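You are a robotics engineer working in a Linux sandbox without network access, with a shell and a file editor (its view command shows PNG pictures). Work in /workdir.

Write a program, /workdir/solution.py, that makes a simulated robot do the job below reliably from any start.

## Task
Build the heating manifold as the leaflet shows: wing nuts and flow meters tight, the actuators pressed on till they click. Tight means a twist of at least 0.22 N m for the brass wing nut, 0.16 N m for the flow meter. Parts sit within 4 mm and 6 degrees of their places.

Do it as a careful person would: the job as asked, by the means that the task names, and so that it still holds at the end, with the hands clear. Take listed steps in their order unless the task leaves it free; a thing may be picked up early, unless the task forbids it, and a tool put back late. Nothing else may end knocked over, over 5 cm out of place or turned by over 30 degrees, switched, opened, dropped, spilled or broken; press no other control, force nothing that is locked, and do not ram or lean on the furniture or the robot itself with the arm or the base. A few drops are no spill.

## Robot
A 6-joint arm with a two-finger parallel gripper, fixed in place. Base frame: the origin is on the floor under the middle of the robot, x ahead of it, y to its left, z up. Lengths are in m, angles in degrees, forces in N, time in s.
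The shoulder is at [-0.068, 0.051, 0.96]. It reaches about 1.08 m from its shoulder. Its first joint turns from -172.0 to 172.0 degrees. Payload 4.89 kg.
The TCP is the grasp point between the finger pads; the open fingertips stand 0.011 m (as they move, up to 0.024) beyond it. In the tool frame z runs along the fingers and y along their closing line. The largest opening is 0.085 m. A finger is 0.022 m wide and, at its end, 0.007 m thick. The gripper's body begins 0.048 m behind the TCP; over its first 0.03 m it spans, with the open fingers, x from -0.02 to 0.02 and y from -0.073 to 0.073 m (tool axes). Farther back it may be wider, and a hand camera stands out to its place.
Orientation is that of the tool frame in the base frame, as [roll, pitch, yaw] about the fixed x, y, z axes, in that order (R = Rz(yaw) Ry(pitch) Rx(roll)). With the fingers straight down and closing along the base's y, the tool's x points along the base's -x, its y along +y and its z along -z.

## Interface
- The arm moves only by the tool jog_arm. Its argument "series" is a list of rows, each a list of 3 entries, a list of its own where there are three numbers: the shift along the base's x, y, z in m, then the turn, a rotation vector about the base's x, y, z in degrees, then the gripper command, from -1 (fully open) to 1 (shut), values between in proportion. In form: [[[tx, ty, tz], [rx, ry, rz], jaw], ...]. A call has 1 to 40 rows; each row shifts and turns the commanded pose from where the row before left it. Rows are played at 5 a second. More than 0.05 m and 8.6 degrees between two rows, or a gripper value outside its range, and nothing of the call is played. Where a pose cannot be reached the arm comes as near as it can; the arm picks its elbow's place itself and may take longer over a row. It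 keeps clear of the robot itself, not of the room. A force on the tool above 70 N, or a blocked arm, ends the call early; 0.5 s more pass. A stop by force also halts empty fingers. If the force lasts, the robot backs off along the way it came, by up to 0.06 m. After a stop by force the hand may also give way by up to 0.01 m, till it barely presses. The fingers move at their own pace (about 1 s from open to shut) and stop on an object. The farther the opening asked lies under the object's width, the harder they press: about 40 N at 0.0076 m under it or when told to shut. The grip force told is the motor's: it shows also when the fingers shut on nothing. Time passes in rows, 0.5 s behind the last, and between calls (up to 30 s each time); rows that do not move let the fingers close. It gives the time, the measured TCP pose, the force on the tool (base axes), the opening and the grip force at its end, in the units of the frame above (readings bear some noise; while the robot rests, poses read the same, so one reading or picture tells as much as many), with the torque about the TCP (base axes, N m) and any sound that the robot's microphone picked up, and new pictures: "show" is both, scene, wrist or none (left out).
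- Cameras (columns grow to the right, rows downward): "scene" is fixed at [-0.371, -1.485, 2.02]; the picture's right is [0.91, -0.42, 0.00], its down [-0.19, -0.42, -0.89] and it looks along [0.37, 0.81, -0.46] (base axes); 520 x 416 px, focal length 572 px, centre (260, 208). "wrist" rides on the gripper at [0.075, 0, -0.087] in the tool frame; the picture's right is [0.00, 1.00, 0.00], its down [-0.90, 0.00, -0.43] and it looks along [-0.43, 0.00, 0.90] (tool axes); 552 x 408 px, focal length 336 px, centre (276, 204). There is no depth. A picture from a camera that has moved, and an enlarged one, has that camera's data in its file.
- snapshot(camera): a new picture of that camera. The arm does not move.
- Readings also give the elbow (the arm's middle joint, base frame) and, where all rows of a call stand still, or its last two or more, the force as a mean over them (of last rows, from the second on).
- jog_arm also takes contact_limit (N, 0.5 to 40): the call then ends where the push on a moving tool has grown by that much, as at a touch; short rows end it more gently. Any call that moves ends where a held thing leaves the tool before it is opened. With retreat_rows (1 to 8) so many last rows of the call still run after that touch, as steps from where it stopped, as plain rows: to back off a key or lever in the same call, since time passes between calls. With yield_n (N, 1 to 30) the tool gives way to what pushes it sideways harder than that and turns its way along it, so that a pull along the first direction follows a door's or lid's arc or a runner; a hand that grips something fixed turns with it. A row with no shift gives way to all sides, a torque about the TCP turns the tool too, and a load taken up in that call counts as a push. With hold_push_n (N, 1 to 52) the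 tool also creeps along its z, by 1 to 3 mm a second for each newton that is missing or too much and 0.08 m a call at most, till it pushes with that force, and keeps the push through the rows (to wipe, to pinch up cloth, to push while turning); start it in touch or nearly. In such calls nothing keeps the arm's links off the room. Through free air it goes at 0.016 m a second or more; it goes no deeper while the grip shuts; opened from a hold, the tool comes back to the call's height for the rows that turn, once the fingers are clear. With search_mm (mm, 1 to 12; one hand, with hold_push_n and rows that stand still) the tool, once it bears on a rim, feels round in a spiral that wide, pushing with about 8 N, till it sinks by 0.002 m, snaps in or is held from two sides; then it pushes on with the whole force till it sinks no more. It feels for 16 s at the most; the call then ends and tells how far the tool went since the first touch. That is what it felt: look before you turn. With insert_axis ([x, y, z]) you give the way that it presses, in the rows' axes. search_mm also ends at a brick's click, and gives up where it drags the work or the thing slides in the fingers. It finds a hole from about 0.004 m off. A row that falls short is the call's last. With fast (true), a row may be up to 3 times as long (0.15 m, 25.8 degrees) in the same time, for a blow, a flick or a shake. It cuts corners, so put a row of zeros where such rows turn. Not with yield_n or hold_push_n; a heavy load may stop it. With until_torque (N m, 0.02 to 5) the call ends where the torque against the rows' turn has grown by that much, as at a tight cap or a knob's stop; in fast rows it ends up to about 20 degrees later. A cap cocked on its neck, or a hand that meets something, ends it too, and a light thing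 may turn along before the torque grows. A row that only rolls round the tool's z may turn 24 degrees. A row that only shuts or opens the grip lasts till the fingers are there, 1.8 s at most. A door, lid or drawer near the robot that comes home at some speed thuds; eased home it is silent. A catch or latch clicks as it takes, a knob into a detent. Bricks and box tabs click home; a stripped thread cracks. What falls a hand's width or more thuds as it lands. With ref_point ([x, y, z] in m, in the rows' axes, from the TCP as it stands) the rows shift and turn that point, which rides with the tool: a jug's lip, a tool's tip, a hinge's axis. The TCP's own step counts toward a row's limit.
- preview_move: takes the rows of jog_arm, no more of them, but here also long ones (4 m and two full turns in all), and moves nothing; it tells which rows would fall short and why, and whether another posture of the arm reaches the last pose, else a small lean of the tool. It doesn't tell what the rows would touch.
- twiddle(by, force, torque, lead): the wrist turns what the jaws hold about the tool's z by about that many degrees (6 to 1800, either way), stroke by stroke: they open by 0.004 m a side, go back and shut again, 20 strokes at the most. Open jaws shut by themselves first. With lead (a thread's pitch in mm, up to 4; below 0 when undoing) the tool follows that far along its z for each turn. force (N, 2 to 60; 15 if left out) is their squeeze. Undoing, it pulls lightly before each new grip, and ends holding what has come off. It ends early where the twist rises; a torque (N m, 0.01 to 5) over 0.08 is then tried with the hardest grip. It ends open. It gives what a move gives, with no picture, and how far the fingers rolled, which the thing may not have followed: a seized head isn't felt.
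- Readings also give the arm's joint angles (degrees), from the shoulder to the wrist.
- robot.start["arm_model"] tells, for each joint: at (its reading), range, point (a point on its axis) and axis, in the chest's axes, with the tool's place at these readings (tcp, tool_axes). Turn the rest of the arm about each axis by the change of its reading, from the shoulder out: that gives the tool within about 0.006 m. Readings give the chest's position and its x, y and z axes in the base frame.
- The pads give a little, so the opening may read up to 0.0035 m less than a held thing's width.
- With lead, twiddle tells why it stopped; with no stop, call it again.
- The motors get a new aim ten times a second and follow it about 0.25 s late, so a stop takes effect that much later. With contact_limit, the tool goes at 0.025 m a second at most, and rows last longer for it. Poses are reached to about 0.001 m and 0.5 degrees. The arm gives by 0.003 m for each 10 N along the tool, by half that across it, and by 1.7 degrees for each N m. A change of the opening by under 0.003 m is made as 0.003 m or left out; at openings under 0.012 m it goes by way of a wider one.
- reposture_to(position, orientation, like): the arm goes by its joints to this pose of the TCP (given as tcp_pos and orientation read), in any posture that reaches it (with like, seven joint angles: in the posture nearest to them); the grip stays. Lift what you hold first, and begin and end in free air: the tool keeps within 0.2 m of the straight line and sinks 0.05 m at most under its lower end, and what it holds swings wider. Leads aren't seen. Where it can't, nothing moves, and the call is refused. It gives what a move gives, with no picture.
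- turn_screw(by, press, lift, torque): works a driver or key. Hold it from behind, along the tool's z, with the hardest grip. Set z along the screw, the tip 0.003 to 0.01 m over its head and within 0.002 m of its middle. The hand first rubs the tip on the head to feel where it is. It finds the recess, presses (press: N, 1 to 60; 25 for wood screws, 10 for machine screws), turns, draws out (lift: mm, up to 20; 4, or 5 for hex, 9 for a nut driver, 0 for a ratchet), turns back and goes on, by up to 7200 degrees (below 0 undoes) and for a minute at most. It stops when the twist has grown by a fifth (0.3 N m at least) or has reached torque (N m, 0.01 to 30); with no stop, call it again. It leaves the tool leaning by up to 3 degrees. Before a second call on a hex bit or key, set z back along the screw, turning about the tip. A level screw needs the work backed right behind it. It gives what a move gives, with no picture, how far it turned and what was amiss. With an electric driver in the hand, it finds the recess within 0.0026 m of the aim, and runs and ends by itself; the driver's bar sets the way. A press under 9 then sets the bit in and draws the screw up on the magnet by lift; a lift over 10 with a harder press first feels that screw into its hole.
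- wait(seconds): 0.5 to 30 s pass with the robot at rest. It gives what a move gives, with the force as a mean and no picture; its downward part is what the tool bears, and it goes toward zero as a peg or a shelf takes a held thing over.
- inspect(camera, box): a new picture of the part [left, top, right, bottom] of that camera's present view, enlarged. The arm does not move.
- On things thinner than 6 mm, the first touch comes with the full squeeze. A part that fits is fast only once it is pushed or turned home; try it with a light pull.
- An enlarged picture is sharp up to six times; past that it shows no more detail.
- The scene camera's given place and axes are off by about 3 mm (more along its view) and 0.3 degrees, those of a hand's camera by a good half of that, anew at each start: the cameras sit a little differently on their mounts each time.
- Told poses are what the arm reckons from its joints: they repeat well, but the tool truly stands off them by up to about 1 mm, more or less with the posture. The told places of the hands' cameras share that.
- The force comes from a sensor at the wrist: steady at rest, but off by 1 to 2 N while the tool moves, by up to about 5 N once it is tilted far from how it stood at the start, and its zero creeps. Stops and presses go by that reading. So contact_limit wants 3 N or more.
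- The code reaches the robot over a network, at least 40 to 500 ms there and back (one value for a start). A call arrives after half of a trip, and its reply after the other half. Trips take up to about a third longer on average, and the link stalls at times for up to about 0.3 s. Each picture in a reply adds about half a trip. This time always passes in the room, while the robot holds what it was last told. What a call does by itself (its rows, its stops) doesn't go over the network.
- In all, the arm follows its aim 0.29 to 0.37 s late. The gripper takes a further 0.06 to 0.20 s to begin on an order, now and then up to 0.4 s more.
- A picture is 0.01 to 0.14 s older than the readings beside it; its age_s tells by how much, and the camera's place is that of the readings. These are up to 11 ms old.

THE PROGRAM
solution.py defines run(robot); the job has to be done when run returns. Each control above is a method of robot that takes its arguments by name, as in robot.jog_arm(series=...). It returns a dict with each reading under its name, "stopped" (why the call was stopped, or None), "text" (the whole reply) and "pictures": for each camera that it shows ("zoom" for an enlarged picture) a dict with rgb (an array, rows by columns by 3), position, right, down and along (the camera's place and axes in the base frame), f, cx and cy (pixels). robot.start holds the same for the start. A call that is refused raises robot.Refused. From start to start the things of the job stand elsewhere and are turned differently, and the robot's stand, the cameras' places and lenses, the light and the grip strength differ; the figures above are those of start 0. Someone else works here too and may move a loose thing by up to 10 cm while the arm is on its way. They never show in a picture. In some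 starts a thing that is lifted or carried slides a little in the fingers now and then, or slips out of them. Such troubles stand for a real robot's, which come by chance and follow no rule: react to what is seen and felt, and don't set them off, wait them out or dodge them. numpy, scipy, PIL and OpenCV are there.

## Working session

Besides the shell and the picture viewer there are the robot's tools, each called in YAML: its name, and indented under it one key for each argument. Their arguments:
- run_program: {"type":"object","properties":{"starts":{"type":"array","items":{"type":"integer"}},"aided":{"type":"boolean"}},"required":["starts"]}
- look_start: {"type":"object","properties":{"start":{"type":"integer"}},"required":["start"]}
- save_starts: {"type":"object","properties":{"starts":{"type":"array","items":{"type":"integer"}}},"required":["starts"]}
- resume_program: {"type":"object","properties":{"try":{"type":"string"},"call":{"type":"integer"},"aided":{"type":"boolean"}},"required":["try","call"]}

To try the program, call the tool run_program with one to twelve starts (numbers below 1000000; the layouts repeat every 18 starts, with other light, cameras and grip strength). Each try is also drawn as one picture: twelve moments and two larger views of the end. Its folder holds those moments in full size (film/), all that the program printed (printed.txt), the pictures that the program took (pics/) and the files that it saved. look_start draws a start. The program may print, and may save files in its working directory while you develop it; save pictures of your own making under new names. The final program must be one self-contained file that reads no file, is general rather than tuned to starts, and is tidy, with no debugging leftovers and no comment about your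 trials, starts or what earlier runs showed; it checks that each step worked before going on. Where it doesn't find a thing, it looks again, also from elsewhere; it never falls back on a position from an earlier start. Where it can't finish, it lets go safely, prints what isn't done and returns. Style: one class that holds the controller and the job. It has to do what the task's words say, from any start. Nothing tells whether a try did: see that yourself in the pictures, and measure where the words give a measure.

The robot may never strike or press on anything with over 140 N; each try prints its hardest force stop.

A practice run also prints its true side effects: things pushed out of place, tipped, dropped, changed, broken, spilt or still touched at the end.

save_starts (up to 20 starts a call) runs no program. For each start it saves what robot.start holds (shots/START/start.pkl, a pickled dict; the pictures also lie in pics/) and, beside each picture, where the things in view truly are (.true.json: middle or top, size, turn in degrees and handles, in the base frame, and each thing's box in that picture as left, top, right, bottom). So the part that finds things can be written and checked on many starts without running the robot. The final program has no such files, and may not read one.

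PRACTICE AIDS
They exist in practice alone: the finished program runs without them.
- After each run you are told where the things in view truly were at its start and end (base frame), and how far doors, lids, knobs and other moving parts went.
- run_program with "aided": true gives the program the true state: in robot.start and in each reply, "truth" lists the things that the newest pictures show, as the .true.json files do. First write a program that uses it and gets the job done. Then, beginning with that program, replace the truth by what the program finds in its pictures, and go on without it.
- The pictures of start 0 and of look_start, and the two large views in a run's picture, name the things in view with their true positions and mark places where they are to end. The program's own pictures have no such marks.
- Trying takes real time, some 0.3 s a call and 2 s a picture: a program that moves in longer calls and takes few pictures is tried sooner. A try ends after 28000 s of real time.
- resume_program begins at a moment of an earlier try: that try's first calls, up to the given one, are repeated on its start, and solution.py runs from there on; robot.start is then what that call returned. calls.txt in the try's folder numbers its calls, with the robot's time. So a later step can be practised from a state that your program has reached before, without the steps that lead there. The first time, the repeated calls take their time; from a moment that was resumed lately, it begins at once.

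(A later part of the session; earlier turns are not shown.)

```bash
cd /workdir && cat src/f_grips.py; sed -n 1,200p src/g_job.py
```

```text
# ---------------------------------------------------------------------- grips

def hold(point, across, width, depths, cost=0.0):
    """A way to pinch a thing: where, along which of its axes (None: any across z), how wide and how deep."""
    return SimpleNamespace(point=np.array(point) * MM, across=across, width=width * MM, depths=np.array(depths) * MM, cost=cost)


AWKWARD = 9.0
BAR_HOLDS = [hold((-12, 0, 18), Y, 36, (12,)), hold((0, 0, 18), Z, 36, (12,), AWKWARD)]
HOLDS = {
    "flow bar": BAR_HOLDS,
    "return bar": BAR_HOLDS,
    "clamp": [hold((0, y, 15), spin(Y, roll) @ X, width, (8, 4.5, 2), abs(y) / 30 + AWKWARD * (roll != 0))
              for y in (0, -30, 30, -56, 56) for roll, width in ((0, 19.4), (-20, 21.6), (20, 21.6), (90, 10))],
    "nut": [hold((0, 0, 17), X, 38.3, (11, 6.5, 5)), hold((0, 0, 14.5), X, 38.3, (4,), 1.5),
            *(hold(spin(Z, roll) @ (0, -4.8, 16), spin(Z, roll) @ X, 37, (3.6, 3), 2.0) for roll in (-NUT_ROLL, NUT_ROLL)),
            *(hold((4.2 * k, 0, 11.1), unit(np.array([0.749 * k, 0, 0.663])), 33.5, (6.5, 5), AWKWARD) for k in SIDES)],
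    "meter": [hold((0, 0, 16), None, 25.4, (9, 5.5)), hold((0, 0, 40), None, 15, (6, 4), AWKWARD),
              hold((0, 0, 32), Z, 64, (4, 1.5), AWKWARD)],
    "ring": [hold((0, 0, 7.5), None, 28.8, (5.5, 3.5)), hold((0, 0, 7.5), Z, 15, (9,), 1.0)],
    "actuator": [hold((0, 0, 33), None, 42.9, (12, 7)), hold((0, 0, 28), Z, 56, (10, 6), 3.0)],
}
WIDE_OPEN, SLACK, APPROACH = 85 * MM, 11 * MM, 60 * MM
NARROWNESS = {8: 0.0, 4: 0.3, 2: 1.2}


def closing_lines(where, how):
    """The directions, near enough to level, along which the fingers may close."""
    axis = where[:3, 2]
    if how.across is not None:
        lines = [where[:3, :3] @ how.across]
    elif abs(axis[2]) > 0.7:
        lines = [unit(np.cross(toward(a), axis)) for a in range(0, 180, 15)]
    else:
        lines = [spin(axis, roll) @ unit(np.cross(axis, Z)) for roll in (0, -10, 10, -20, 20, -30, 30)]
    return [k * line for line in lines if abs(line[2]) < 0.52 for k in SIDES]


def grips_of(name, where):
    """Grips, cheapest first. inside: the thing's pose in the hand. skims: the fingertips shut along the bench."""
    grips = []
    for how in HOLDS[name]:
        point = apply(where, how.point)
        for y, lean in itertools.product(closing_lines(where, how), np.arange(-60, 61, 7.5)):
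            z = spin(y, lean) @ unit(y * y[2] - Z)
            axes = np.c_[np.cross(y, z), y, z]
            tilt, (x_up, y_up, z_up) = angle(z, -Z), axes[2]
            for depth, aside in itertools.product(how.depths, np.array((0, 3, 6, 8) if lean else (0,)) * MM):
                room = point[2] - BENCH + z_up * depth - abs(x_up) * (11 * MM - aside) - abs(y_up) * (how.width / 2 + 12.5 * MM)
                if tilt < MOST_LEAN and room > -0.3 * MM:
                    tool = pose(point + axes @ (np.sign(x_up) * aside, 0, depth - tip_reach(how.width)), axes)
                    skims = room < 1 * MM
                    cost = how.cost + (tilt / 45) ** 2 + 3 * abs(y_up) + (aside / (7 * MM)) ** 2 + 1 - depth / how.depths[0] + skims
                    grips.append(SimpleNamespace(tool=tool, inside=inverse(tool) @ where, width=how.width, pinch=how.point,
                                                 skims=skims, rough=False, cost=cost))
    return sorted(grips, key=lambda grip: grip.cost)


def rough_grip(points, where, bearing, lean, sway, aside, depth):
    """A grip on a thing's points, so far aside of and past their middle; it costs the more, the less squarely it pinches."""
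    centre = points.mean(0)
    axes = Rotation.from_euler("ZXY", (bearing, 180 + sway, lean), degrees=True).as_matrix()
    local = (points - centre) @ axes
    inward = np.minimum(11 * MM - np.abs(local[:, 0] - aside), depth - local[:, 2])
    pinched = local[inward > 2.5 * MM]
    width = np.ptp(local[inward > -2 * MM, 1]) if len(pinched) > 11 else 0
    if not 8 * MM < width < WIDE_OPEN - SLACK:
        return None
    a, b = (pinched[k * pinched[:, 1] > (k * pinched[:, 1]).max() - 1 * MM].mean(0) for k in SIDES)
    tool = pose(centre + axes @ (aside, (a + b)[1] / 2, depth - tip_reach(width)), axes)
    flaws = (lean / 45, sway / 20, angle(b - a + 1e-9, Y) / 20, (width - np.ptp(pinched[:, 1])) / (3 * MM),
             np.hypot(aside, depth - 6 * MM) / (15 * MM), ((a + b)[0] / 2 - aside) / (8 * MM),
             max(0, 7 - (depth - (a + b)[2] / 2) / MM) / 4)
    return SimpleNamespace(tool=tool, inside=inverse(tool) @ where, width=width, skims=False, rough=True, cost=np.sum(np.square(flaws)))


def rough_grips(name, where, scene, failed):
    """Grips that get hold of a thing somehow, straight along the fingers, however it is hemmed in. The best come first."""
    def rated(trial):
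        grip = rough_grip(points, where, *trial)
        if grip is None or joints_of(grip.tool) is None:
            return None
        hand = np.vstack(hand_points(round((grip.width + SLACK) / MM)))
        swept = np.vstack([apply(grip.tool, hand), apply(withdrawn(grip.tool, 25 * MM), hand[::3])])
        pressed = np.maximum(1.5 * MM - room(swept), 0).sum()
        snags = room(np.vstack([points[::8] - grip.tool[:3, 2] * out * MM for out in (12, 24, 36, 48)])) < 0
        grip.trial, grip.clear = trial, pressed == 0
        grip.cost += 20 * snags.mean() + failures(failed, grip.tool) + 4 * (pressed > 0) + np.sqrt(pressed / MM)
        return grip

    points, random = apply(where, skin(KINDS[name].solids, 2.5 * MM)), np.random.default_rng(len(failed))
    room, span = clearances(scene, points.mean(0)), np.array([180, 60, 30, 25 * MM, 18 * MM])
    trials, best = random.uniform(-span, span, (5000, 5)), {}
    for spread in 0.25 * 0.75 ** np.arange(10):
        for grip in filter(None, map(rated, trials)):
            niche = (grip.trial[0] % 360 // 30, grip.trial[1] // 25, grip.trial[2] // 15)
            best[niche] = min(best.get(niche, grip), grip, key=lambda option: option.cost)
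        grips = sorted(best.values(), key=lambda grip: grip.cost)
        trials = np.reshape([grip.trial for grip in grips[:25] * 40], (-1, 5))
        trials += random.normal(size=trials.shape) * spread * span * (0.4, 1, 1, 1, 1)
    return [grip for grip in grips if grip.clear and angle(grip.tool[:3, 2], -Z) < MOST_LEAN]


def way_out(maps, tool, opening, load):
    """The nearest pose, a little up and aside, from which a load can be lifted straight."""
    poses = (shifted(tool, toward(bearing) * distance + Z * 4 * MM)
             for distance in np.arange(0, 40, 3) * MM for bearing in range(0, 360, 30))
    return next((out for out in poses if passable(maps, [out], opening, load, 2)), shifted(tool, Z * 4 * MM))


def backed(tool, distance):
    """The pose so far out of a grip: as near to straight up as the flat pads allow."""
    return shifted(tool, unit(Z - tool[2, 1] * tool[:3, 1]) * distance)


def withdrawn(tool, distance):
    """The pose so far out of a grip, along the fingers."""
    return shifted(tool, -tool[:3, 2] * distance)


def failures(failed, tool):
    """The cost of the earlier failures at about a pose."""
    return 4 * sum(np.linalg.norm((tool - other)[:3, 3]) < 10 * MM and np.linalg.norm(turn_between(tool, other)) < 12
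                   for other in failed)


def narrowness(maps, tool, width):
    """The cost of the little room that the open fingers have at a pose, and of failures there; infinite if they have none."""
    if joints_of(tool) is None or joints_of(backed(tool, APPROACH)) is None:
        return np.inf
    if not is_clear(maps, tool, width + SLACK) or not is_clear(maps, backed(tool, 30 * MM), width + SLACK):
        return np.inf
    room = next(cost for margin, cost in NARROWNESS.items() if is_clear(maps, tool, width + SLACK, margin))
    return room + failures(maps.get("failed", ()), tool)


def best_move(maps, grips, goals, most_lean=MOST_LEAN, most_cost=np.inf, enough=0.0):
    """The cheapest of the grips that takes a thing and leaves it at one of the goals, which all stand alike; or None.

    At the goal the hand should lean little and the camera should look down.
    """
    best = SimpleNamespace(cost=most_cost, grip=None, goal=None)
    for grip in grips if goals else ():
        if grip.cost >= best.cost or (best.grip and best.cost < enough):
            break
        end = goals[0] @ inverse(grip.inside)
        lean = angle(end[:3, 2], -Z)
        cost = grip.cost + (lean / 45) ** 2 + 3 * max(0, 0.7 - end[2, :3] @ unit(MOUNT[:3, 3]))
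        if lean > most_lean or cost >= best.cost:
            continue
        fingers, body = (apply(end, points)[:, 2].min() - BENCH for points in hand_points(round(grip.width / MM)))
        start = withdrawn(grip.tool, APPROACH + 30 * MM) if grip.rough else grip.tool
        cost += narrowness(maps, start, grip.width) if fingers > -0.5 * MM and body > 8 * MM else np.inf
        for goal in goals:
            if cost >= best.cost:
                break
            total = cost + narrowness(maps, goal @ inverse(grip.inside), grip.width)
            if total < best.cost:
                best = SimpleNamespace(cost=total, grip=grip, goal=goal, drops=False)
    return best if best.grip else None


def tipping(name, rest, degrees):
    """The change that tips a resting thing about its x axis, over the edge that it then stands on."""
    up, corners, turn = rest[2, :3], KINDS[name].corners, spin(X, degrees)
    corners = corners[corners[:, 2] >= 0]
    edge = corners[np.argmin(corners @ turn.T @ up)]
    return pose(edge - up * (edge @ up - (corners @ up).min()), turn) @ pose(-edge)


def likeliest_offset(taps, sunk):
    """Where a hole most likely lies from its expected place, given the taps so far and which of them sank in."""
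    grid = np.array([(x, y, 0) for x, y in itertools.product(np.arange(-5, 5.1, 0.4), repeat=2)]) * MM
    chance = np.exp(-0.5 * np.sum(grid ** 2, axis=1) / (1.6 * MM) ** 2)
    chance *= np.prod(np.where(cdist(grid, flat(taps)) < 1.2 * MM, np.where(sunk, 300, 0.1), 1), axis=1)
    return grid[np.argmax(ramp(-cdist(grid, grid), -1.5 * MM, -0.5 * MM) @ chance)]


def from_above(position, roll):
    """The tool pose that points straight down, with the arm's last joint at that angle."""
    reach = position - SHOULDER
    pan = heading(reach) - np.degrees(np.arcsin(OFFSET / np.hypot(*reach[:2])))
    return pose(position, spin(Z, pan + 180 - roll) @ np.diag([1, -1, -1]))


def roll_window(maps, position, opening):
    """The first and the last angle of the longest clear turn of a hand that points straight down."""
    rolls = range(-160, 161, 10)
    runs = itertools.groupby(rolls, lambda roll: is_clear(maps, from_above(position, roll), opening))
    longest = max((list(run) for clear, run in runs if clear), key=len, default=[0])
    return longest[0], longest[-1]


def turned(where, step):
    """The pose at every so many degrees about the vertical through its origin."""
    return [pose(where[:3, 3], spin(Z, a) @ where[:3, :3]) for a in np.arange(0, 360, step)]


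def depth_in(area, places):
    """How far the places lie inside a convex area."""
    return -(places[:, :2] @ area[:, :2].T + area[:, 2]).max(1)


def waypoints(area, start, goal):
    """Places well inside an area that lie about as far from the robot as two others."""
    places = (start + goal) / 2 + np.array([(x, y, 0) for x, y in itertools.product(np.arange(-0.4, 0.41, 0.05), repeat=2)])
    ends, reach = np.linalg.norm(flat([start, goal] - SHOULDER), axis=1), np.linalg.norm(flat(places - SHOULDER), axis=1)
    return places[(depth_in(area, places) > 0.04) & (reach > min(ends.min(), 0.45)) & (reach < max(ends.max(), 0.88))]


def free_spots(maps, area, near, count=5):
    """Places within an area of the bench, well in reach and not far from another place, that have the most room."""
    step = 4
    room = cv2.distanceTransform((maps[2][::step, ::step] < 1 * MM).astype(np.uint8), cv2.DIST_L2, 5) * step * CELL
    places = (np.indices(room.shape).reshape(2, -1).T * step + 0.5 - CELLS / 2) * CELL
    inside = depth_in(area, places)
    worth = np.minimum(np.minimum(room.ravel(), 0.1), inside + 0.05) - 0.06 * np.linalg.norm(places - near[:2], axis=1)
    worth -= 0.5 * np.maximum(np.abs(np.linalg.norm(places - SHOULDER[:2], axis=1) - 0.68) - 0.1, 0)
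    worth[(inside < 0) | (room.ravel() < 0.03)] = -1
    spots = []
    while len(spots) < count and worth.max() > -0.05:
        spots.append(np.r_[places[np.argmax(worth)], BENCH])
        worth[np.linalg.norm(places - spots[-1][:2], axis=1) < 0.05] = -1
    return spots


# ------------------------------------------------------------------------ job

class Trouble(Exception):
    """A step did not go as meant."""


class OutOfReach(Trouble):
    """The hand can't get to where it should go."""


class ManifoldBuilder:
    """Drives the robot, keeps track of the things on the bench and builds the manifold."""

    def __init__(self, robot):
        self.robot, self.reading = robot, robot.start
        self.opening, self.mount = WIDE_OPEN, MOUNT
        self.bench_colour = self.area = self.ahead = self.frame = None
        self.things, self.failed = [], []
        self.held = self.grip = self.inside = self.sighted = self.downward = None
        self.clicked, self.random = False, np.random.default_rng(0)

    # moving

    @property
    def tool(self):
        turn = Rotation.from_euler("xyz", self.reading["orientation"], degrees=True)
        return pose(self.reading["tcp_pos"], turn.as_matrix())

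    @property
    def roll(self):
        return self.reading["joint angles"][-1]

    @property
    def force(self):
        return np.array(self.reading["contact_force"])

    def play(self, tools, openings=None, **options):
        """Moves through the poses, one a row. Tells whether the robot stopped early."""
        jaws = [float(np.clip(1 - 2 * opening / WIDE_OPEN, -1, 1)) for opening in openings or [self.opening] * len(tools)]
        rows = [[(b[:3, 3] - a[:3, 3]).tolist(), turn_between(a, b).tolist(), jaw]
                for a, b, jaw in zip([self.tool, *tools], tools, jaws)]
        for first in range(0, len(rows), 40):
            try:
                self.reading = self.robot.jog_arm(series=rows[first:first + 40], **options)
            except self.robot.Refused as refusal:
                raise Trouble(f"a move was refused: {refusal}") from None
            self.clicked |= "snap" in str(self.reading.get("heard"))
            if self.reading["stopped"]:
                return True
        return False

    def pause(self, rows=1, **options):
        return self.play([self.tool] * rows, **options)

    def set_fingers(self, opening):
        self.opening = opening
        self.pause()

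    def nudge(self, shift, **options):
        return self.play([shifted(self.tool, shift)], **options)

    def glide(self, goal, **options):
        return self.play(line(self.tool, goal, CARRYING if self.held else 0.03), **options)

    def settle_at(self, goal):
        """Closes in on a nearby pose, gently and by the readings."""
        for _ in range(2):
            if (np.linalg.norm(goal[:3, 3] - self.tool[:3, 3]) < 0.6 * MM
                    and np.linalg.norm(turn_between(self.tool, goal)) < 0.45):
                break
            if self.glide(goal, contact_limit=6):
                break

    def back_off(self, distance=50 * MM):
        """Draws the hand up, as far as the arm reaches."""
        goals = [backed(self.tool, share * distance) for share in (1, 0.8, 0.6, 0.4, 0.2)]
        self.glide(next((goal for goal in goals if joints_of(goal, 3) is not None), self.tool))

    def scene(self, *but):
        return [(KINDS[thing.name].solids, thing.pose) for thing in self.things
                if not any(thing is other for other in (self.held, *but))]

    def room(self, *but):
        return relief(self.scene(*but)) | {"failed": self.failed}

    def way_to(self, goal, opening):
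        """Poses that lead to a goal. A load goes low, and round things where it can; an empty hand goes over them."""
        maps = relief(self.scene())
        if not self.held:
            return route(maps, self.tool, goal, opening)
        load = apply(self.inside, thing_points(self.held.name))
        ends = [apply(tool, load.mean(0)) for tool in (self.tool, goal)]
        places = waypoints(self.area, *ends)
        headroom = SAG if self.grip.rough or self.held.name in BARS else 5 * MM
        ways = (low_route(maps, self.tool, goal, self.grip.width, load, headroom, some) for some in (places, places[:0])
                if np.linalg.norm(flat(ends[1] - ends[0])) > 30 * MM)
        return next(filter(None, ways), None) or route(maps, self.tool, goal, self.grip.width, load)

    def travel(self, goal, opening=0.0):
        """Goes to a pose, clear of everything, and takes the given opening on the way."""
        way = self.way_to(goal, opening)
        if way is None and self.tool[2, 3] < BENCH + 0.2:
            self.back_off()
            way = self.way_to(goal, opening)
        if way is None:
            raise OutOfReach("there is no clear way")
        self.opening = opening
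        if self.play(way):
            raise Trouble(f"the arm {self.reading['stopped']}")

    # looking

    def view_of(self, picture):
        """A wrist picture with its colour maps, and with the camera's pose as calibrated."""
        axes = np.c_[picture["right"], picture["down"], picture["along"]]
        tool = pose(self.reading["tcp_pos"], Rotation.from_matrix(axes).as_matrix() @ MOUNT[:3, :3].T)
        rgb = np.asarray(picture["rgb"])
        bench_colour = np.median(rgb[..., 1]) * WOOD_HUE if self.bench_colour is None else self.bench_colour
        hand = [(hand_shape(round(self.reading["opening"] / MM))[:8], tool)]
        return SimpleNamespace(
            tool=tool, pose=tool @ self.mount, f=picture["f"], centre=np.array([picture["cx"], picture["cy"]]),
            size=np.array(rgb.shape[1::-1]), rgb=rgb, maps=colour_maps(rgb, bench_colour), hand=hand)

    def look(self):
        self.pause(1, show="wrist")
        return self.view_of(self.reading["pictures"]["wrist"])

    def look_at(self, spot, bearing, elevation, distance):
        """Takes a picture of a spot from as near to the asked viewpoint as the arm can get."""
        maps = relief(self.scene())
        outward = (heading(spot - SHOULDER) - bearing + 180) % 360 - 180
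        for share, lower, farther in sorted(itertools.product((0, 0.5, 1), (0, 1, 2, 3), (0, 1, 2)), key=sum):
            tool = looking_at(spot, bearing + share * outward, elevation - 8 * lower, distance + 0.05 * farther)
            if is_clear(maps, tool, WIDE_OPEN, 16):
                self.travel(tool, 0.0 if self.held else WIDE_OPEN)
                return self.look()
        raise OutOfReach("there is no viewpoint")

    def views_of(self, viewpoints):
        """Pictures from those (spot, turn, elevation, distance) viewpoints that the arm can get near to."""
        views = []
        for spot, turn, elevation, distance in viewpoints:
            with contextlib.suppress(OutOfReach):
                views.append(self.look_at(spot, self.ahead + turn, elevation, distance))
        return views

    def add(self, name, where, seat=None, stray=False):
        """seat: which of its kind's places it is in. stray: it has fallen on to other things.

        done: it is fastened in its seat. turned: the degrees that it is screwed in.
        """
        self.things.append(SimpleNamespace(name=name, pose=where, seat=seat, stray=stray, done=False, turned=0.0))

    def forget(self, thing):
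        self.things = [other for other in self.things if other is not thing]

    def all_of(self, name):
        return [thing for thing in self.things if thing.name == name]

    def loose(self, names=SMALL):
        return [thing for thing in self.things if thing.name in names and thing.seat is None]

    def missing(self, names):
        return [name for name in names for _ in range(KINDS[name].count - len(self.all_of(name)))]

    def on_bench(self, spots):
        if self.frame is None:
            return np.linalg.norm(flat(spots), axis=-1) < 1.3
        offsets = spots - self.spot(0, 0.07)
        return (np.abs(offsets @ toward(self.ahead - 90)) < 0.7) & (np.abs(offsets @ toward(self.ahead)) < 0.43)

    def discover(self, views, names, least):
        """Adds those of the named things that are still unknown and show clearly. Gives the places of doubtful ones."""
        def within(spot):
            shaded = any(np.all(np.abs(apply(inverse(bar.pose), spot)[:2]) < (0.13, 0.045)) for bar in self.loose(BARS))
            return self.on_bench(spot) and (names[0] not in SMALL or not shaded and np.linalg.norm(flat(spot - SHOULDER)) < 1.15)

        doubtful = []
        for score, name, where in search(views, self.missing(names), self.scene(), within) if self.missing(names) else ():
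            self.note("found", name, score, middle_of(name, where)[:2] / MM)
            if score > least and self.missing([name]):
                self.add(name, where)
            elif self.missing([name]):
                doubtful.append(middle_of(name, where))
        return doubtful

    def find_frame(self):
        camera = self.robot.start["pictures"]["scene"]
        place, along = np.array(camera["position"]), np.array(camera["along"])
        first = heading(place + along * (BENCH - place[2]) / along[2] - SHOULDER)
        for turn in (0, 25, -25, 50, -50, 80, -80, 110, -110):
            with contextlib.suppress(OutOfReach):
                view = self.look_at(flat(SHOULDER) + toward(first + turn) * 0.76 + Z * BENCH, first + turn, 62, 0.58)
                self.discover([view], ["frame"], 0.45)
            if self.things:
                self.frame = self.things[0]
                across = self.frame.pose[:3, 1]
                self.ahead = heading(across * np.sign(across @ (self.frame.pose[:3, 3] - SHOULDER)))
```

```bash
cd /workdir && sed -n 200,560p src/g_job.py
```

```text
                self.ahead = heading(across * np.sign(across @ (self.frame.pose[:3, 3] - SHOULDER)))
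                around = [self.spot(x, y) for x in np.linspace(-0.45, 0.45, 40) for y in np.linspace(-0.3, 0.1, 20)]
                pixels = project(view, np.array(around))
                columns, rows = pixels[in_picture(view, pixels)].astype(int).T
                colours = view.rgb[rows, columns][~silhouette(view, [*view.hand, *self.scene()], 4)[rows, columns]]
                warmth = colours[:, 0] / (colours[:, 2] + 1.0)
                self.bench_colour = np.median(colours[warmth > 0.85 * np.median(warmth)], axis=0)
                return
        raise Trouble("the frame is nowhere to be seen")

    def spot(self, right, ahead):
        """A place on the bench, from the frame's middle as the robot faces it."""
        return self.frame.pose[:3, 3] + toward(self.ahead - 90) * right + toward(self.ahead) * ahead

    def sweep(self, shift=0.0, turn=0.0):
        """Pictures of the whole working area, in a near and a far row."""
        rights = np.linspace(-0.42, 0.42, 5) + shift
        places = [(right, -0.1) for right in rights] + [(right, 0.18) for right in rights[::-1]]
        return self.views_of((self.spot(*place), turn, 66, 0.53) for place in places)

    def calibrate(self, views):
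        """Finds where the camera truly sits on the hand, from views of the frame from several sides."""
        so_far = np.zeros(10)
        for reach in (5, 3, 2, 1, 0.7, 0.5):
            frame_free = twists(self.frame.pose, (10 * X, 10 * Y, 0.5 * Z), (5 * Z,))
            mount_free = twists(self.mount, 2 * np.eye(3), 0.2 * np.eye(3))
            parts = []
            for view in views:
                span = max(2.5, reach * pixels_per_mm(view, self.frame.pose))
                misfit, weight, slopes = edge_equations(view, KINDS["frame"].solids, self.frame.pose, self.scene(self.frame), span)
                axes = view.tool[:3, :3].T
                parts.append((misfit, weight, np.c_[slopes @ frame_free, -slopes @ twists(view.pose, 2 * axes, 0.2 * axes)],
                              np.full(len(misfit), span)))
            misfit, weight, slopes, spans = (np.concatenate(column) for column in zip(*parts))
            step = solve(misfit, weight, slopes, so_far, spans)
            so_far += step
            self.frame.pose, self.mount = twisted(self.frame.pose, frame_free @ step[:4]), twisted(self.mount, mount_free @ step[4:])
            for view in views:
                view.pose = view.tool @ self.mount

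    def survey(self):
        self.find_frame()
        views = self.sweep()
        self.frame.pose = fit_resting(views, "frame", self.frame.pose, [])[0]
        for name in ("return bar", "flow bar", "leaflet"):
            self.discover(views, [name], 0.3)
        self.calibrate(views + self.views_of((self.spot(0, 0), turn, elevation, 0.36)
                                             for turn, elevation in ((90, 64), (0, 48), (0, 82), (-90, 64))))
        self.take_stock(views)
        self.review(STEPS)
        self.area = ConvexHull([thing.pose[:2, 3] for thing in self.things if thing.name != "carton"]).equations

    def close_views(self, place):
        return self.views_of((flat(place) + Z * BENCH, turn, 68, 0.4) for turn in (-30, 30))

    def round_views(self, place):
        return self.views_of((place, turn, elevation, 0.29) for turn, elevation in ((-90, 64), (0, 35), (0, 56), (0, 84), (90, 64)))

    def take_stock(self, views, least=0.55):
        """Checks the loose things against the views and searches those for missing ones; doubtful finds get a closer look."""
        for thing in self.loose(STEPS):
            others = self.scene(thing)
            near = [view for view in best_views(views, middle_of(thing.name, thing.pose))
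                    if sighting(view, thing.name, thing.pose, others)[0] > 0.8][:3]
            if near:
                thing.pose, support = fit_resting(near, thing.name, thing.pose, others)
                likeness = max(sighting(view, thing.name, thing.pose, others)[1] for view in near)
                self.note("stock", thing.name, support, likeness, end=" | ")
                if support < 0.33 or likeness < 0.5:
                    self.forget(thing)
        for name in BARS[::-1]:
            self.discover(views, [name], 0.4)
        bars = self.loose(BARS)
        if len(bars) == 2 and self.missing(["timber"]):
            self.add("timber", pose(flat(bars[0].pose[:3, 3] + bars[1].pose[:3, 3]) / 2 + Z * BENCH, bars[0].pose[:3, :3]))
        for name in ("carton", "holder"):
            self.discover(views, [name], 0.4)
        for names in (["actuator"], ["ring"], ["meter", "nut"], ["clamp"]):
            for place in self.discover(views, names, least)[:4]:
                if self.missing(names):
                    self.discover(self.close_views(place), names, least - 0.05)

    def search_seats(self, views, name):
        """Adds a missing part if it has fallen right into one of its free seats."""
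        for view in views:
            foresee(view, self.scene())
        free = [index for index in range(len(STEPS[name].places)) if not self.seated(name, index)]
        for index in free if any(part.name == STEPS[name].base for part in self.assembly()) else ():
            seat = shifted(self.seat_of(name, index), Z * STEPS[name].rest)
            where, support = max((fit_resting(views, name, start, self.scene(), (3, 2, 1, 0.5))
                                  for start in turned(seat, 20)[:9 if name == "nut" else 1]), key=lambda found: found[1])
            likeness = np.mean([sighting(view, name, where, self.scene())[1] for view in views])
            self.note("seat?", name, index, support, likeness, (where - seat)[:3, 3] / MM)
            shows = support > (0.25 if name == "clamp" else 0.35) and likeness > 0.45
            if shows and np.linalg.norm((where - seat)[:3, 3]) < 2.5 * MM and self.missing([name]):
                self.add(name, where, seat=index)

    def find_strays(self, views, names):
        """Searches the views for missing parts that lie in odd ways or places, and looks at each from all round."""
        for name in self.missing(names):
            score, where = search_strays(views, name, self.scene(), self.on_bench)
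            self.note("stray?", name, score, where is not None and middle_of(name, where) / MM)
            if score > LIKELY and self.missing([name]):
                place = middle_of(name, where)
                close = self.round_views(place)
                self.take_stock(close)
                if self.missing([name]):
                    score, where = search_strays(close, name, self.scene(), lambda spots: np.linalg.norm(spots - place, axis=-1) < 0.2,
                                                 [(score, where)])
                    if score > (0.52 if name == "clamp" else 0.45):
                        self.note("STRAY", name, score, round(angle(where[:3, 2], Z)), apply(inverse(self.frame.pose), middle_of(name, where)) / MM, view=close[-1], things=[(name, where)])
                        in_the_open = above(relief(self.scene())[2], apply(grounded(name, where), thing_points(name)) + flat(where[:3, 3]) + Z * (BENCH + 2 * MM))
                        self.add(name, where, stray=not (in_the_open and is_down(name, where)))

    def review(self, names, place=None):
        """Looks round a place and the manifold, then over the whole bench, until none of the named parts is missing."""
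        if place is not None:
            self.take_stock(self.close_views(place))
        searches = [(self.round_views, [spot], 0.55) for spot in (place, self.spot(0, 0)) if place is not None]
        searches += [(self.sweep, how, least) for *how, least in ((0.05, 0, 0.52), (-0.05, 40, 0.48), (0, -40, 0.42))]
        for pictures, how, least in searches:
            if self.missing(names):
                views = pictures(*how)
                self.take_stock(views, least)
                for name in set(self.missing(names)):
                    self.search_seats(views, name)
                self.find_strays(views, names)

    def assembly(self):
        return [thing for thing in self.things if thing is self.frame or thing.seat is not None]

    def move_assembly(self, change):
        for thing in self.assembly():
            thing.pose = change @ thing.pose

    def fit_assembly(self, view, parts, spot, reaches=(4, 2, 1, 0.5)):
        """Moves the manifold to where the view shows these parts of it, above all near a spot. Gives the support."""
        origin = pose(spot)
        solids = [s for part in parts for s in carried(KINDS[part.name].solids, inverse(origin) @ part.pose)]
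        others = self.scene(*parts) + ([(KINDS[self.held.name].solids, view.tool @ self.inside)] if self.held else [])
        where, support = fit([view], solids, origin, (3 * X, 3 * Y, Z), (0.1 * reaches[0] * Z,), others, reaches)
        sight, shift = unit(spot - view.pose[:3, 3]), flat(where[:3, 3] - spot)
        self.note("base", support, shift / MM, turn_between(origin, where)[2], view=view, solids=[(solids, where)])
        if support > 0.2:
            self.move_assembly(pose(spot + shift - flat(sight) * (sight @ shift), where[:3, :3]) @ inverse(origin))
        return support

    def fit_base(self, view, thing, spot):
        """Fits the manifold by the bar that takes a thing, or as a whole. Gives the support."""
        base = self.all_of(STEPS[thing.name].base)[0]
        support = 0 if base is self.frame else self.fit_assembly(view, [base], spot)
        return support if support > 0.2 else self.fit_assembly(view, [part for part in self.assembly() if part is not thing], spot)

    def find_manifold(self):
        """Looks at the manifold from above, and searches for it if it has been moved."""
        view = self.look_at(self.spot(0, 0), self.ahead, 75, 0.45)
        if self.fit_assembly(view, self.assembly(), self.spot(0, 0), (8, 6, 4, 2, 1, 0.5)) > 0.4:
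            return
        for _, _, where in search([view], ["frame"], self.scene(*self.assembly()), self.on_bench)[:3]:
            self.move_assembly(where @ inverse(self.frame.pose))
            if self.fit_assembly(view, self.assembly(), self.spot(0, 0), (8, 6, 4, 2, 1, 0.5)) > 0.4:
                return

    # planning

    def seat_of(self, name, index):
        return self.all_of(STEPS[name].base)[0].pose @ pose(STEPS[name].places[index])

    def manifold(self):
        """The solids of the whole manifold as it is going to stand."""
        bases = {name: self.frame.pose @ pose(STEPS[name].places[0]) for name in BARS} | {"frame": self.frame.pose}
        return [(KINDS[name].solids, bases[step.base] @ pose(place)) for name, step in STEPS.items() for place in step.places]

    def stopovers(self, thing, rest):
        """Resting poses at free places on the bench, those with the top toward the robot first; for a bar, on the timber."""
        if thing.name in BARS:
            return [stop for timber in self.all_of("timber") for k in SIDES
                    for stop in turned(timber.pose @ pose(Y * 39 * MM * k) @ rest, 180)
                    if not any(overlap((thing.name, stop), (other.name, other.pose)) for other in self.loose(STEPS) if other is not thing)]
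        maps = relief(self.scene(thing) + self.manifold())
        poses = [pose(spot, spin(Z, heading(spot - SHOULDER) - 90 + turn)) @ rest for turn, spot in itertools.product(
            (30, -30, 0, 60, -60, 90, -90, 135, -135, 180), free_spots(maps, self.area, thing.pose[:3, 3], 6))]
        return [where for where in poses if above(maps[8], apply(shifted(where, Z * 2 * MM), thing_points(thing.name)))]

    def move_aside(self, thing, place):
        """A move that takes a thing well away from a place; or None."""
        rest = max(KINDS[thing.name].rests, key=lambda rest: -abs(rest[2, 2] - thing.pose[2, 2]))
        stops = [stop for stop in self.stopovers(thing, rest) if np.linalg.norm(stop[:3, 3] - place) > 0.17]
        return best_move(self.room(thing), grips_of(thing.name, thing.pose), stops)

    def shut_in(self):
        """The loose parts that the manifold would cover, or leave no room to take."""
        maps = relief(self.scene(*self.loose()) + self.manifold())
        return [thing for thing in self.loose() if np.linalg.norm((thing.pose - self.frame.pose)[:3, 3]) < 0.35
                and all(narrowness(maps, grip.tool, grip.width) > 1 for grip in grips_of(thing.name, thing.pose) if grip.cost < 3)]

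    def plan(self, name, index):
        """The next move toward filling a seat: the thing, its move, and whether that ends in the seat.

        A part that has fallen on to other things is first brought back to the bench. Where no
        grip suits both ends, the part first goes to a stopover from which one does.
        """
        step, things = STEPS[name], self.loose([name])
        strays = [thing for thing in things if thing.stray and name in SMALL]
        if strays:
            return *(self.plan_roughly(name, strays) or self.plan_room(name, strays)), False
        seats = turned(shifted(self.seat_of(name, index), Z * step.rest), 15 if name == "nut" else KINDS[name].symmetry or 15)
        loose = [SimpleNamespace(thing=thing, maps=self.room(thing), grips=grips_of(name, thing.pose),
                                 stages=[(seats, step.lean, AWKWARD)]) for thing in things]
        for way, tipped in [(None, 0), *STOPOVERS[name]]:
            rest = KINDS[name].rests[way or 0]
            for one in loose if way is not None else ():
                useful = (shifted(stop @ tipping(name, rest, tipped), Z * 5.5 * MM * (tipped != 0)) for stop in self.stopovers(one.thing, rest)
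                          if any(best_move(one.maps, grips_of(name, stop), *stage, enough=np.inf) for stage in one.stages))
                one.stages.append([list(itertools.islice(useful, 25))])
            moves = [(best_move(one.maps, one.grips, *one.stages[-1]), one.thing) for one in loose]
            if any(move for move, _ in moves):
                move, thing = min((pair for pair in moves if pair[0]), key=lambda pair: pair[0].cost)
                move.drops = tipped != 0
                return thing, move, way is None
        return *(self.plan_roughly(name, things) or self.plan_room(name, things)), False

    def plan_roughly(self, name, things):
        """One of some parts and a move that gets it somehow to a free place; or None.

        A part that has room enough, but lies in a way that suits no grip, is let tumble there.
        """
        for thing in things if name in SMALL else ():
            maps, neat = self.room(thing), grips_of(name, thing.pose)
            hemmed_in = thing.stray or neat and all(narrowness(maps, grip.tool, grip.width) == np.inf for grip in neat)
            tumble = spin(toward(self.random.uniform(0, 360)), 0 if hemmed_in else 45)
            grips = rough_grips(name, thing.pose, self.scene(thing), self.failed)
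            for lie in (pose(rotation=tumble) @ thing.pose, thing.pose):
                move = best_move(maps, grips, self.stopovers(thing, grounded(name, lie)))
                if move:
                    move.drops = True
                    return thing, move
        return None

    def plan_room(self, name, things):
        """A neighbour of one of some parts, and the move that takes it away."""
        pairs = [(np.linalg.norm(middle_of(other.name, other.pose) - middle_of(name, thing.pose)), thing, other)
                 for thing in things for other in self.loose() if other is not thing]
        for distance, thing, other in sorted(pairs, key=lambda pair: pair[0]):
            move = distance < 0.12 and self.move_aside(other, thing.pose[:3, 3])
            if move and np.linalg.norm(move.goal[:2, 3] - other.pose[:2, 3]) > 0.05:
                return other, move
        raise Trouble(f"no {name} can be taken")

    # handling

    def holding(self):
        return abs(self.reading["opening"] - self.grip.width) < 4 * MM

    def lose(self, thing, why):
        """The trouble of a thing that is not as it was thought to be, and has to be found anew."""
        self.forget(thing)
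        return Trouble(why)

    def unseat(self, thing, why):
        """The trouble of a part that has to be taken out of its seat and set in anew."""
        thing.pose = pose(shifted(self.seat_of(thing.name, thing.seat), Z * STEPS[thing.name].rest)[:3, 3], thing.pose[:3, :3])
        thing.seat, thing.turned = None, 0.0
        return Trouble(why)

    def aim(self, thing, grip):
        """The pose for a grip, by a close look at the thing; None if that calls for a new plan."""
        view, others = self.look(), self.scene(thing)
        if sighting(view, thing.name, thing.pose, others)[0] < 0.6:
            return grip.tool
        where, support = fit_resting([view], thing.name, thing.pose, others)
        for bearing in range(0, 360, 60) if support < 0.4 else ():
            found = fit_resting([view], thing.name, shifted(thing.pose, toward(bearing) * 8 * MM), others)
            where, support = found if found[1] > support else (where, support)
        likeness = sighting(view, thing.name, where, others)[1]
        self.note("hover", thing.name, support, 1.0, likeness, (where - thing.pose)[:3, 3] / MM, turn_between(thing.pose, where)[2], view=view, things=[(thing.name, where)])
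        if support < (0.2 if len(self.failed) > 1 else 0.3) or likeness < 0.2:
            raise self.lose(thing, f"the {thing.name} is not where it was")
        tool, thing.pose = where @ inverse(thing.pose) @ grip.tool, where
        near = np.linalg.norm(tool[:3, 3] - grip.tool[:3, 3]) < 4 * MM and np.linalg.norm(turn_between(grip.tool, tool)) < 10
        return tool if near and joints_of(tool, 1) is not None else None

    def pick_up(self, thing, grip):
        """Takes a thing and lifts it, by feel. Tells False, with nothing done, if it calls for a new plan."""
        def check(well, why):
            if not well:
                self.held = None
                self.set_fingers(grip.width + SLACK)
                self.glide(entry)
                raise self.lose(thing, why)

        entry = (withdrawn if grip.rough else backed)(grip.tool, APPROACH)
        self.failed.append(grip.tool)
        self.travel(entry, grip.width + SLACK)
        tool = grip.tool if grip.rough else self.aim(thing, grip)
        if tool is None:
            self.failed.pop()
            return False
        self.glide(shifted(tool, -Z * 5 * MM * grip.skims), contact_limit=4 if grip.skims else 6)
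        check(np.linalg.norm(tool[:3, 3] - self.tool[:3, 3]) < (3 + grip.skims + 2 * grip.rough) * MM, f"the fingers met something by the {thing.name}")
        if grip.skims:
            self.nudge(Z * 0.8 * MM)
        self.grip, self.opening = grip, 0.0
        view = self.look()
        if grip.rough and self.reading["opening"] > 2 * MM:
            grip.width = self.reading["opening"]
        check(self.holding(), f"the fingers missed the {thing.name}")
        miss = inverse(self.tool) @ tool
        self.held, self.downward = thing, -self.tool[2, :3]
        self.inside = self.sighted = pose(miss[:3, 3] * (1, 0, 1), spin(Y, turn_between(np.eye(4), miss)[1])) @ grip.inside
        self.fit_held(view, lifted=False)
        check(self.lift(entry), f"the {thing.name} is caught")
        self.failed.pop()
        return True

    def lift(self, entry):
        """Draws the thing just taken clear of its neighbours and raises it. Tells whether it came free."""
        if self.grip.rough:
            return not self.glide(entry, contact_limit=15) or not self.holding()
        load = apply(self.inside, thing_points(self.held.name))
        self.glide(way_out(relief(self.scene()), self.tool, self.grip.width, load), contact_limit=15)
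        stopped = self.glide(backed(self.tool, LOW - 4 * MM), contact_limit=15)
        return self.height_over(self.held.pose) > 15 * MM or not stopped

    def fit_held(self, view, lifted=True):
        """Corrects where the held thing sits in the hand.

        One picture tells distance badly, so a lifted thing is compared with how it looked when it was taken,
        and a shift across the line of sight is put down to a slide downward.
        """
        if self.grip.rough:
            return
        pinch, solids = self.grip.pinch, KINDS[self.held.name].solids
        sight = unit(apply(self.sighted, pinch) - self.mount[:3, 3])
        across, downs = unit(np.cross(Y, sight)), np.array([self.downward, -view.tool[2, :3]])
        ways = np.array([4 * across, Y, (4 if self.held.name == "clamp" else 0.01) * sight]) @ view.tool[:3, :3].T
        starts = [shifted(self.sighted, down * slide) for down in downs for slide in (4 * MM, 8 * MM, 13 * MM) if lifted]
        fits = [fit([view], solids, view.tool @ start, ways, (), self.scene(), (4, 3, 2, 1, 0.5)) for start in [self.sighted, *starts]]
        where, support = max(fits, key=lambda found: found[1] + 0.04 * (found is fits[0]))
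        where = inverse(view.tool) @ where
        shift = (where - self.sighted)[:3, 3]
        self.note("inhand" if lifted else "taken", self.held.name, support, np.array([across, Y, sight]) @ shift / MM, view=view, things=[(self.held.name, view.tool @ where)])
        if support < 0.15:
            return
        slid = lifted and abs(shift @ across) > 1.2 * MM
        leeway = 0.7 ** 2 * np.eye(3) + 4 ** 2 * downs.T @ downs * slid
        blur = 0.3 ** 2 * np.eye(3) + 10 ** 2 * np.outer(sight, sight)
        change = leeway @ np.linalg.solve(leeway + blur, shift)
        self.inside, self.sighted = shifted(self.inside, change), shifted(self.sighted, change) if lifted else where

    def height_over(self, goal):
        """How high the held thing is over a pose. It must still be in the hand."""
        if not self.holding():
            raise Trouble(f"the {self.held.name} has left the hand")
        return (self.tool @ self.inside)[2, 3] - goal[2, 3]

    def hover(self, goal, height):
        """Brings the held thing so high over a goal and sees how it lies in the hand. Gives the view."""
        self.travel(shifted(goal, Z * height) @ inverse(self.inside))
        view = self.look()
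        self.height_over(goal)
```

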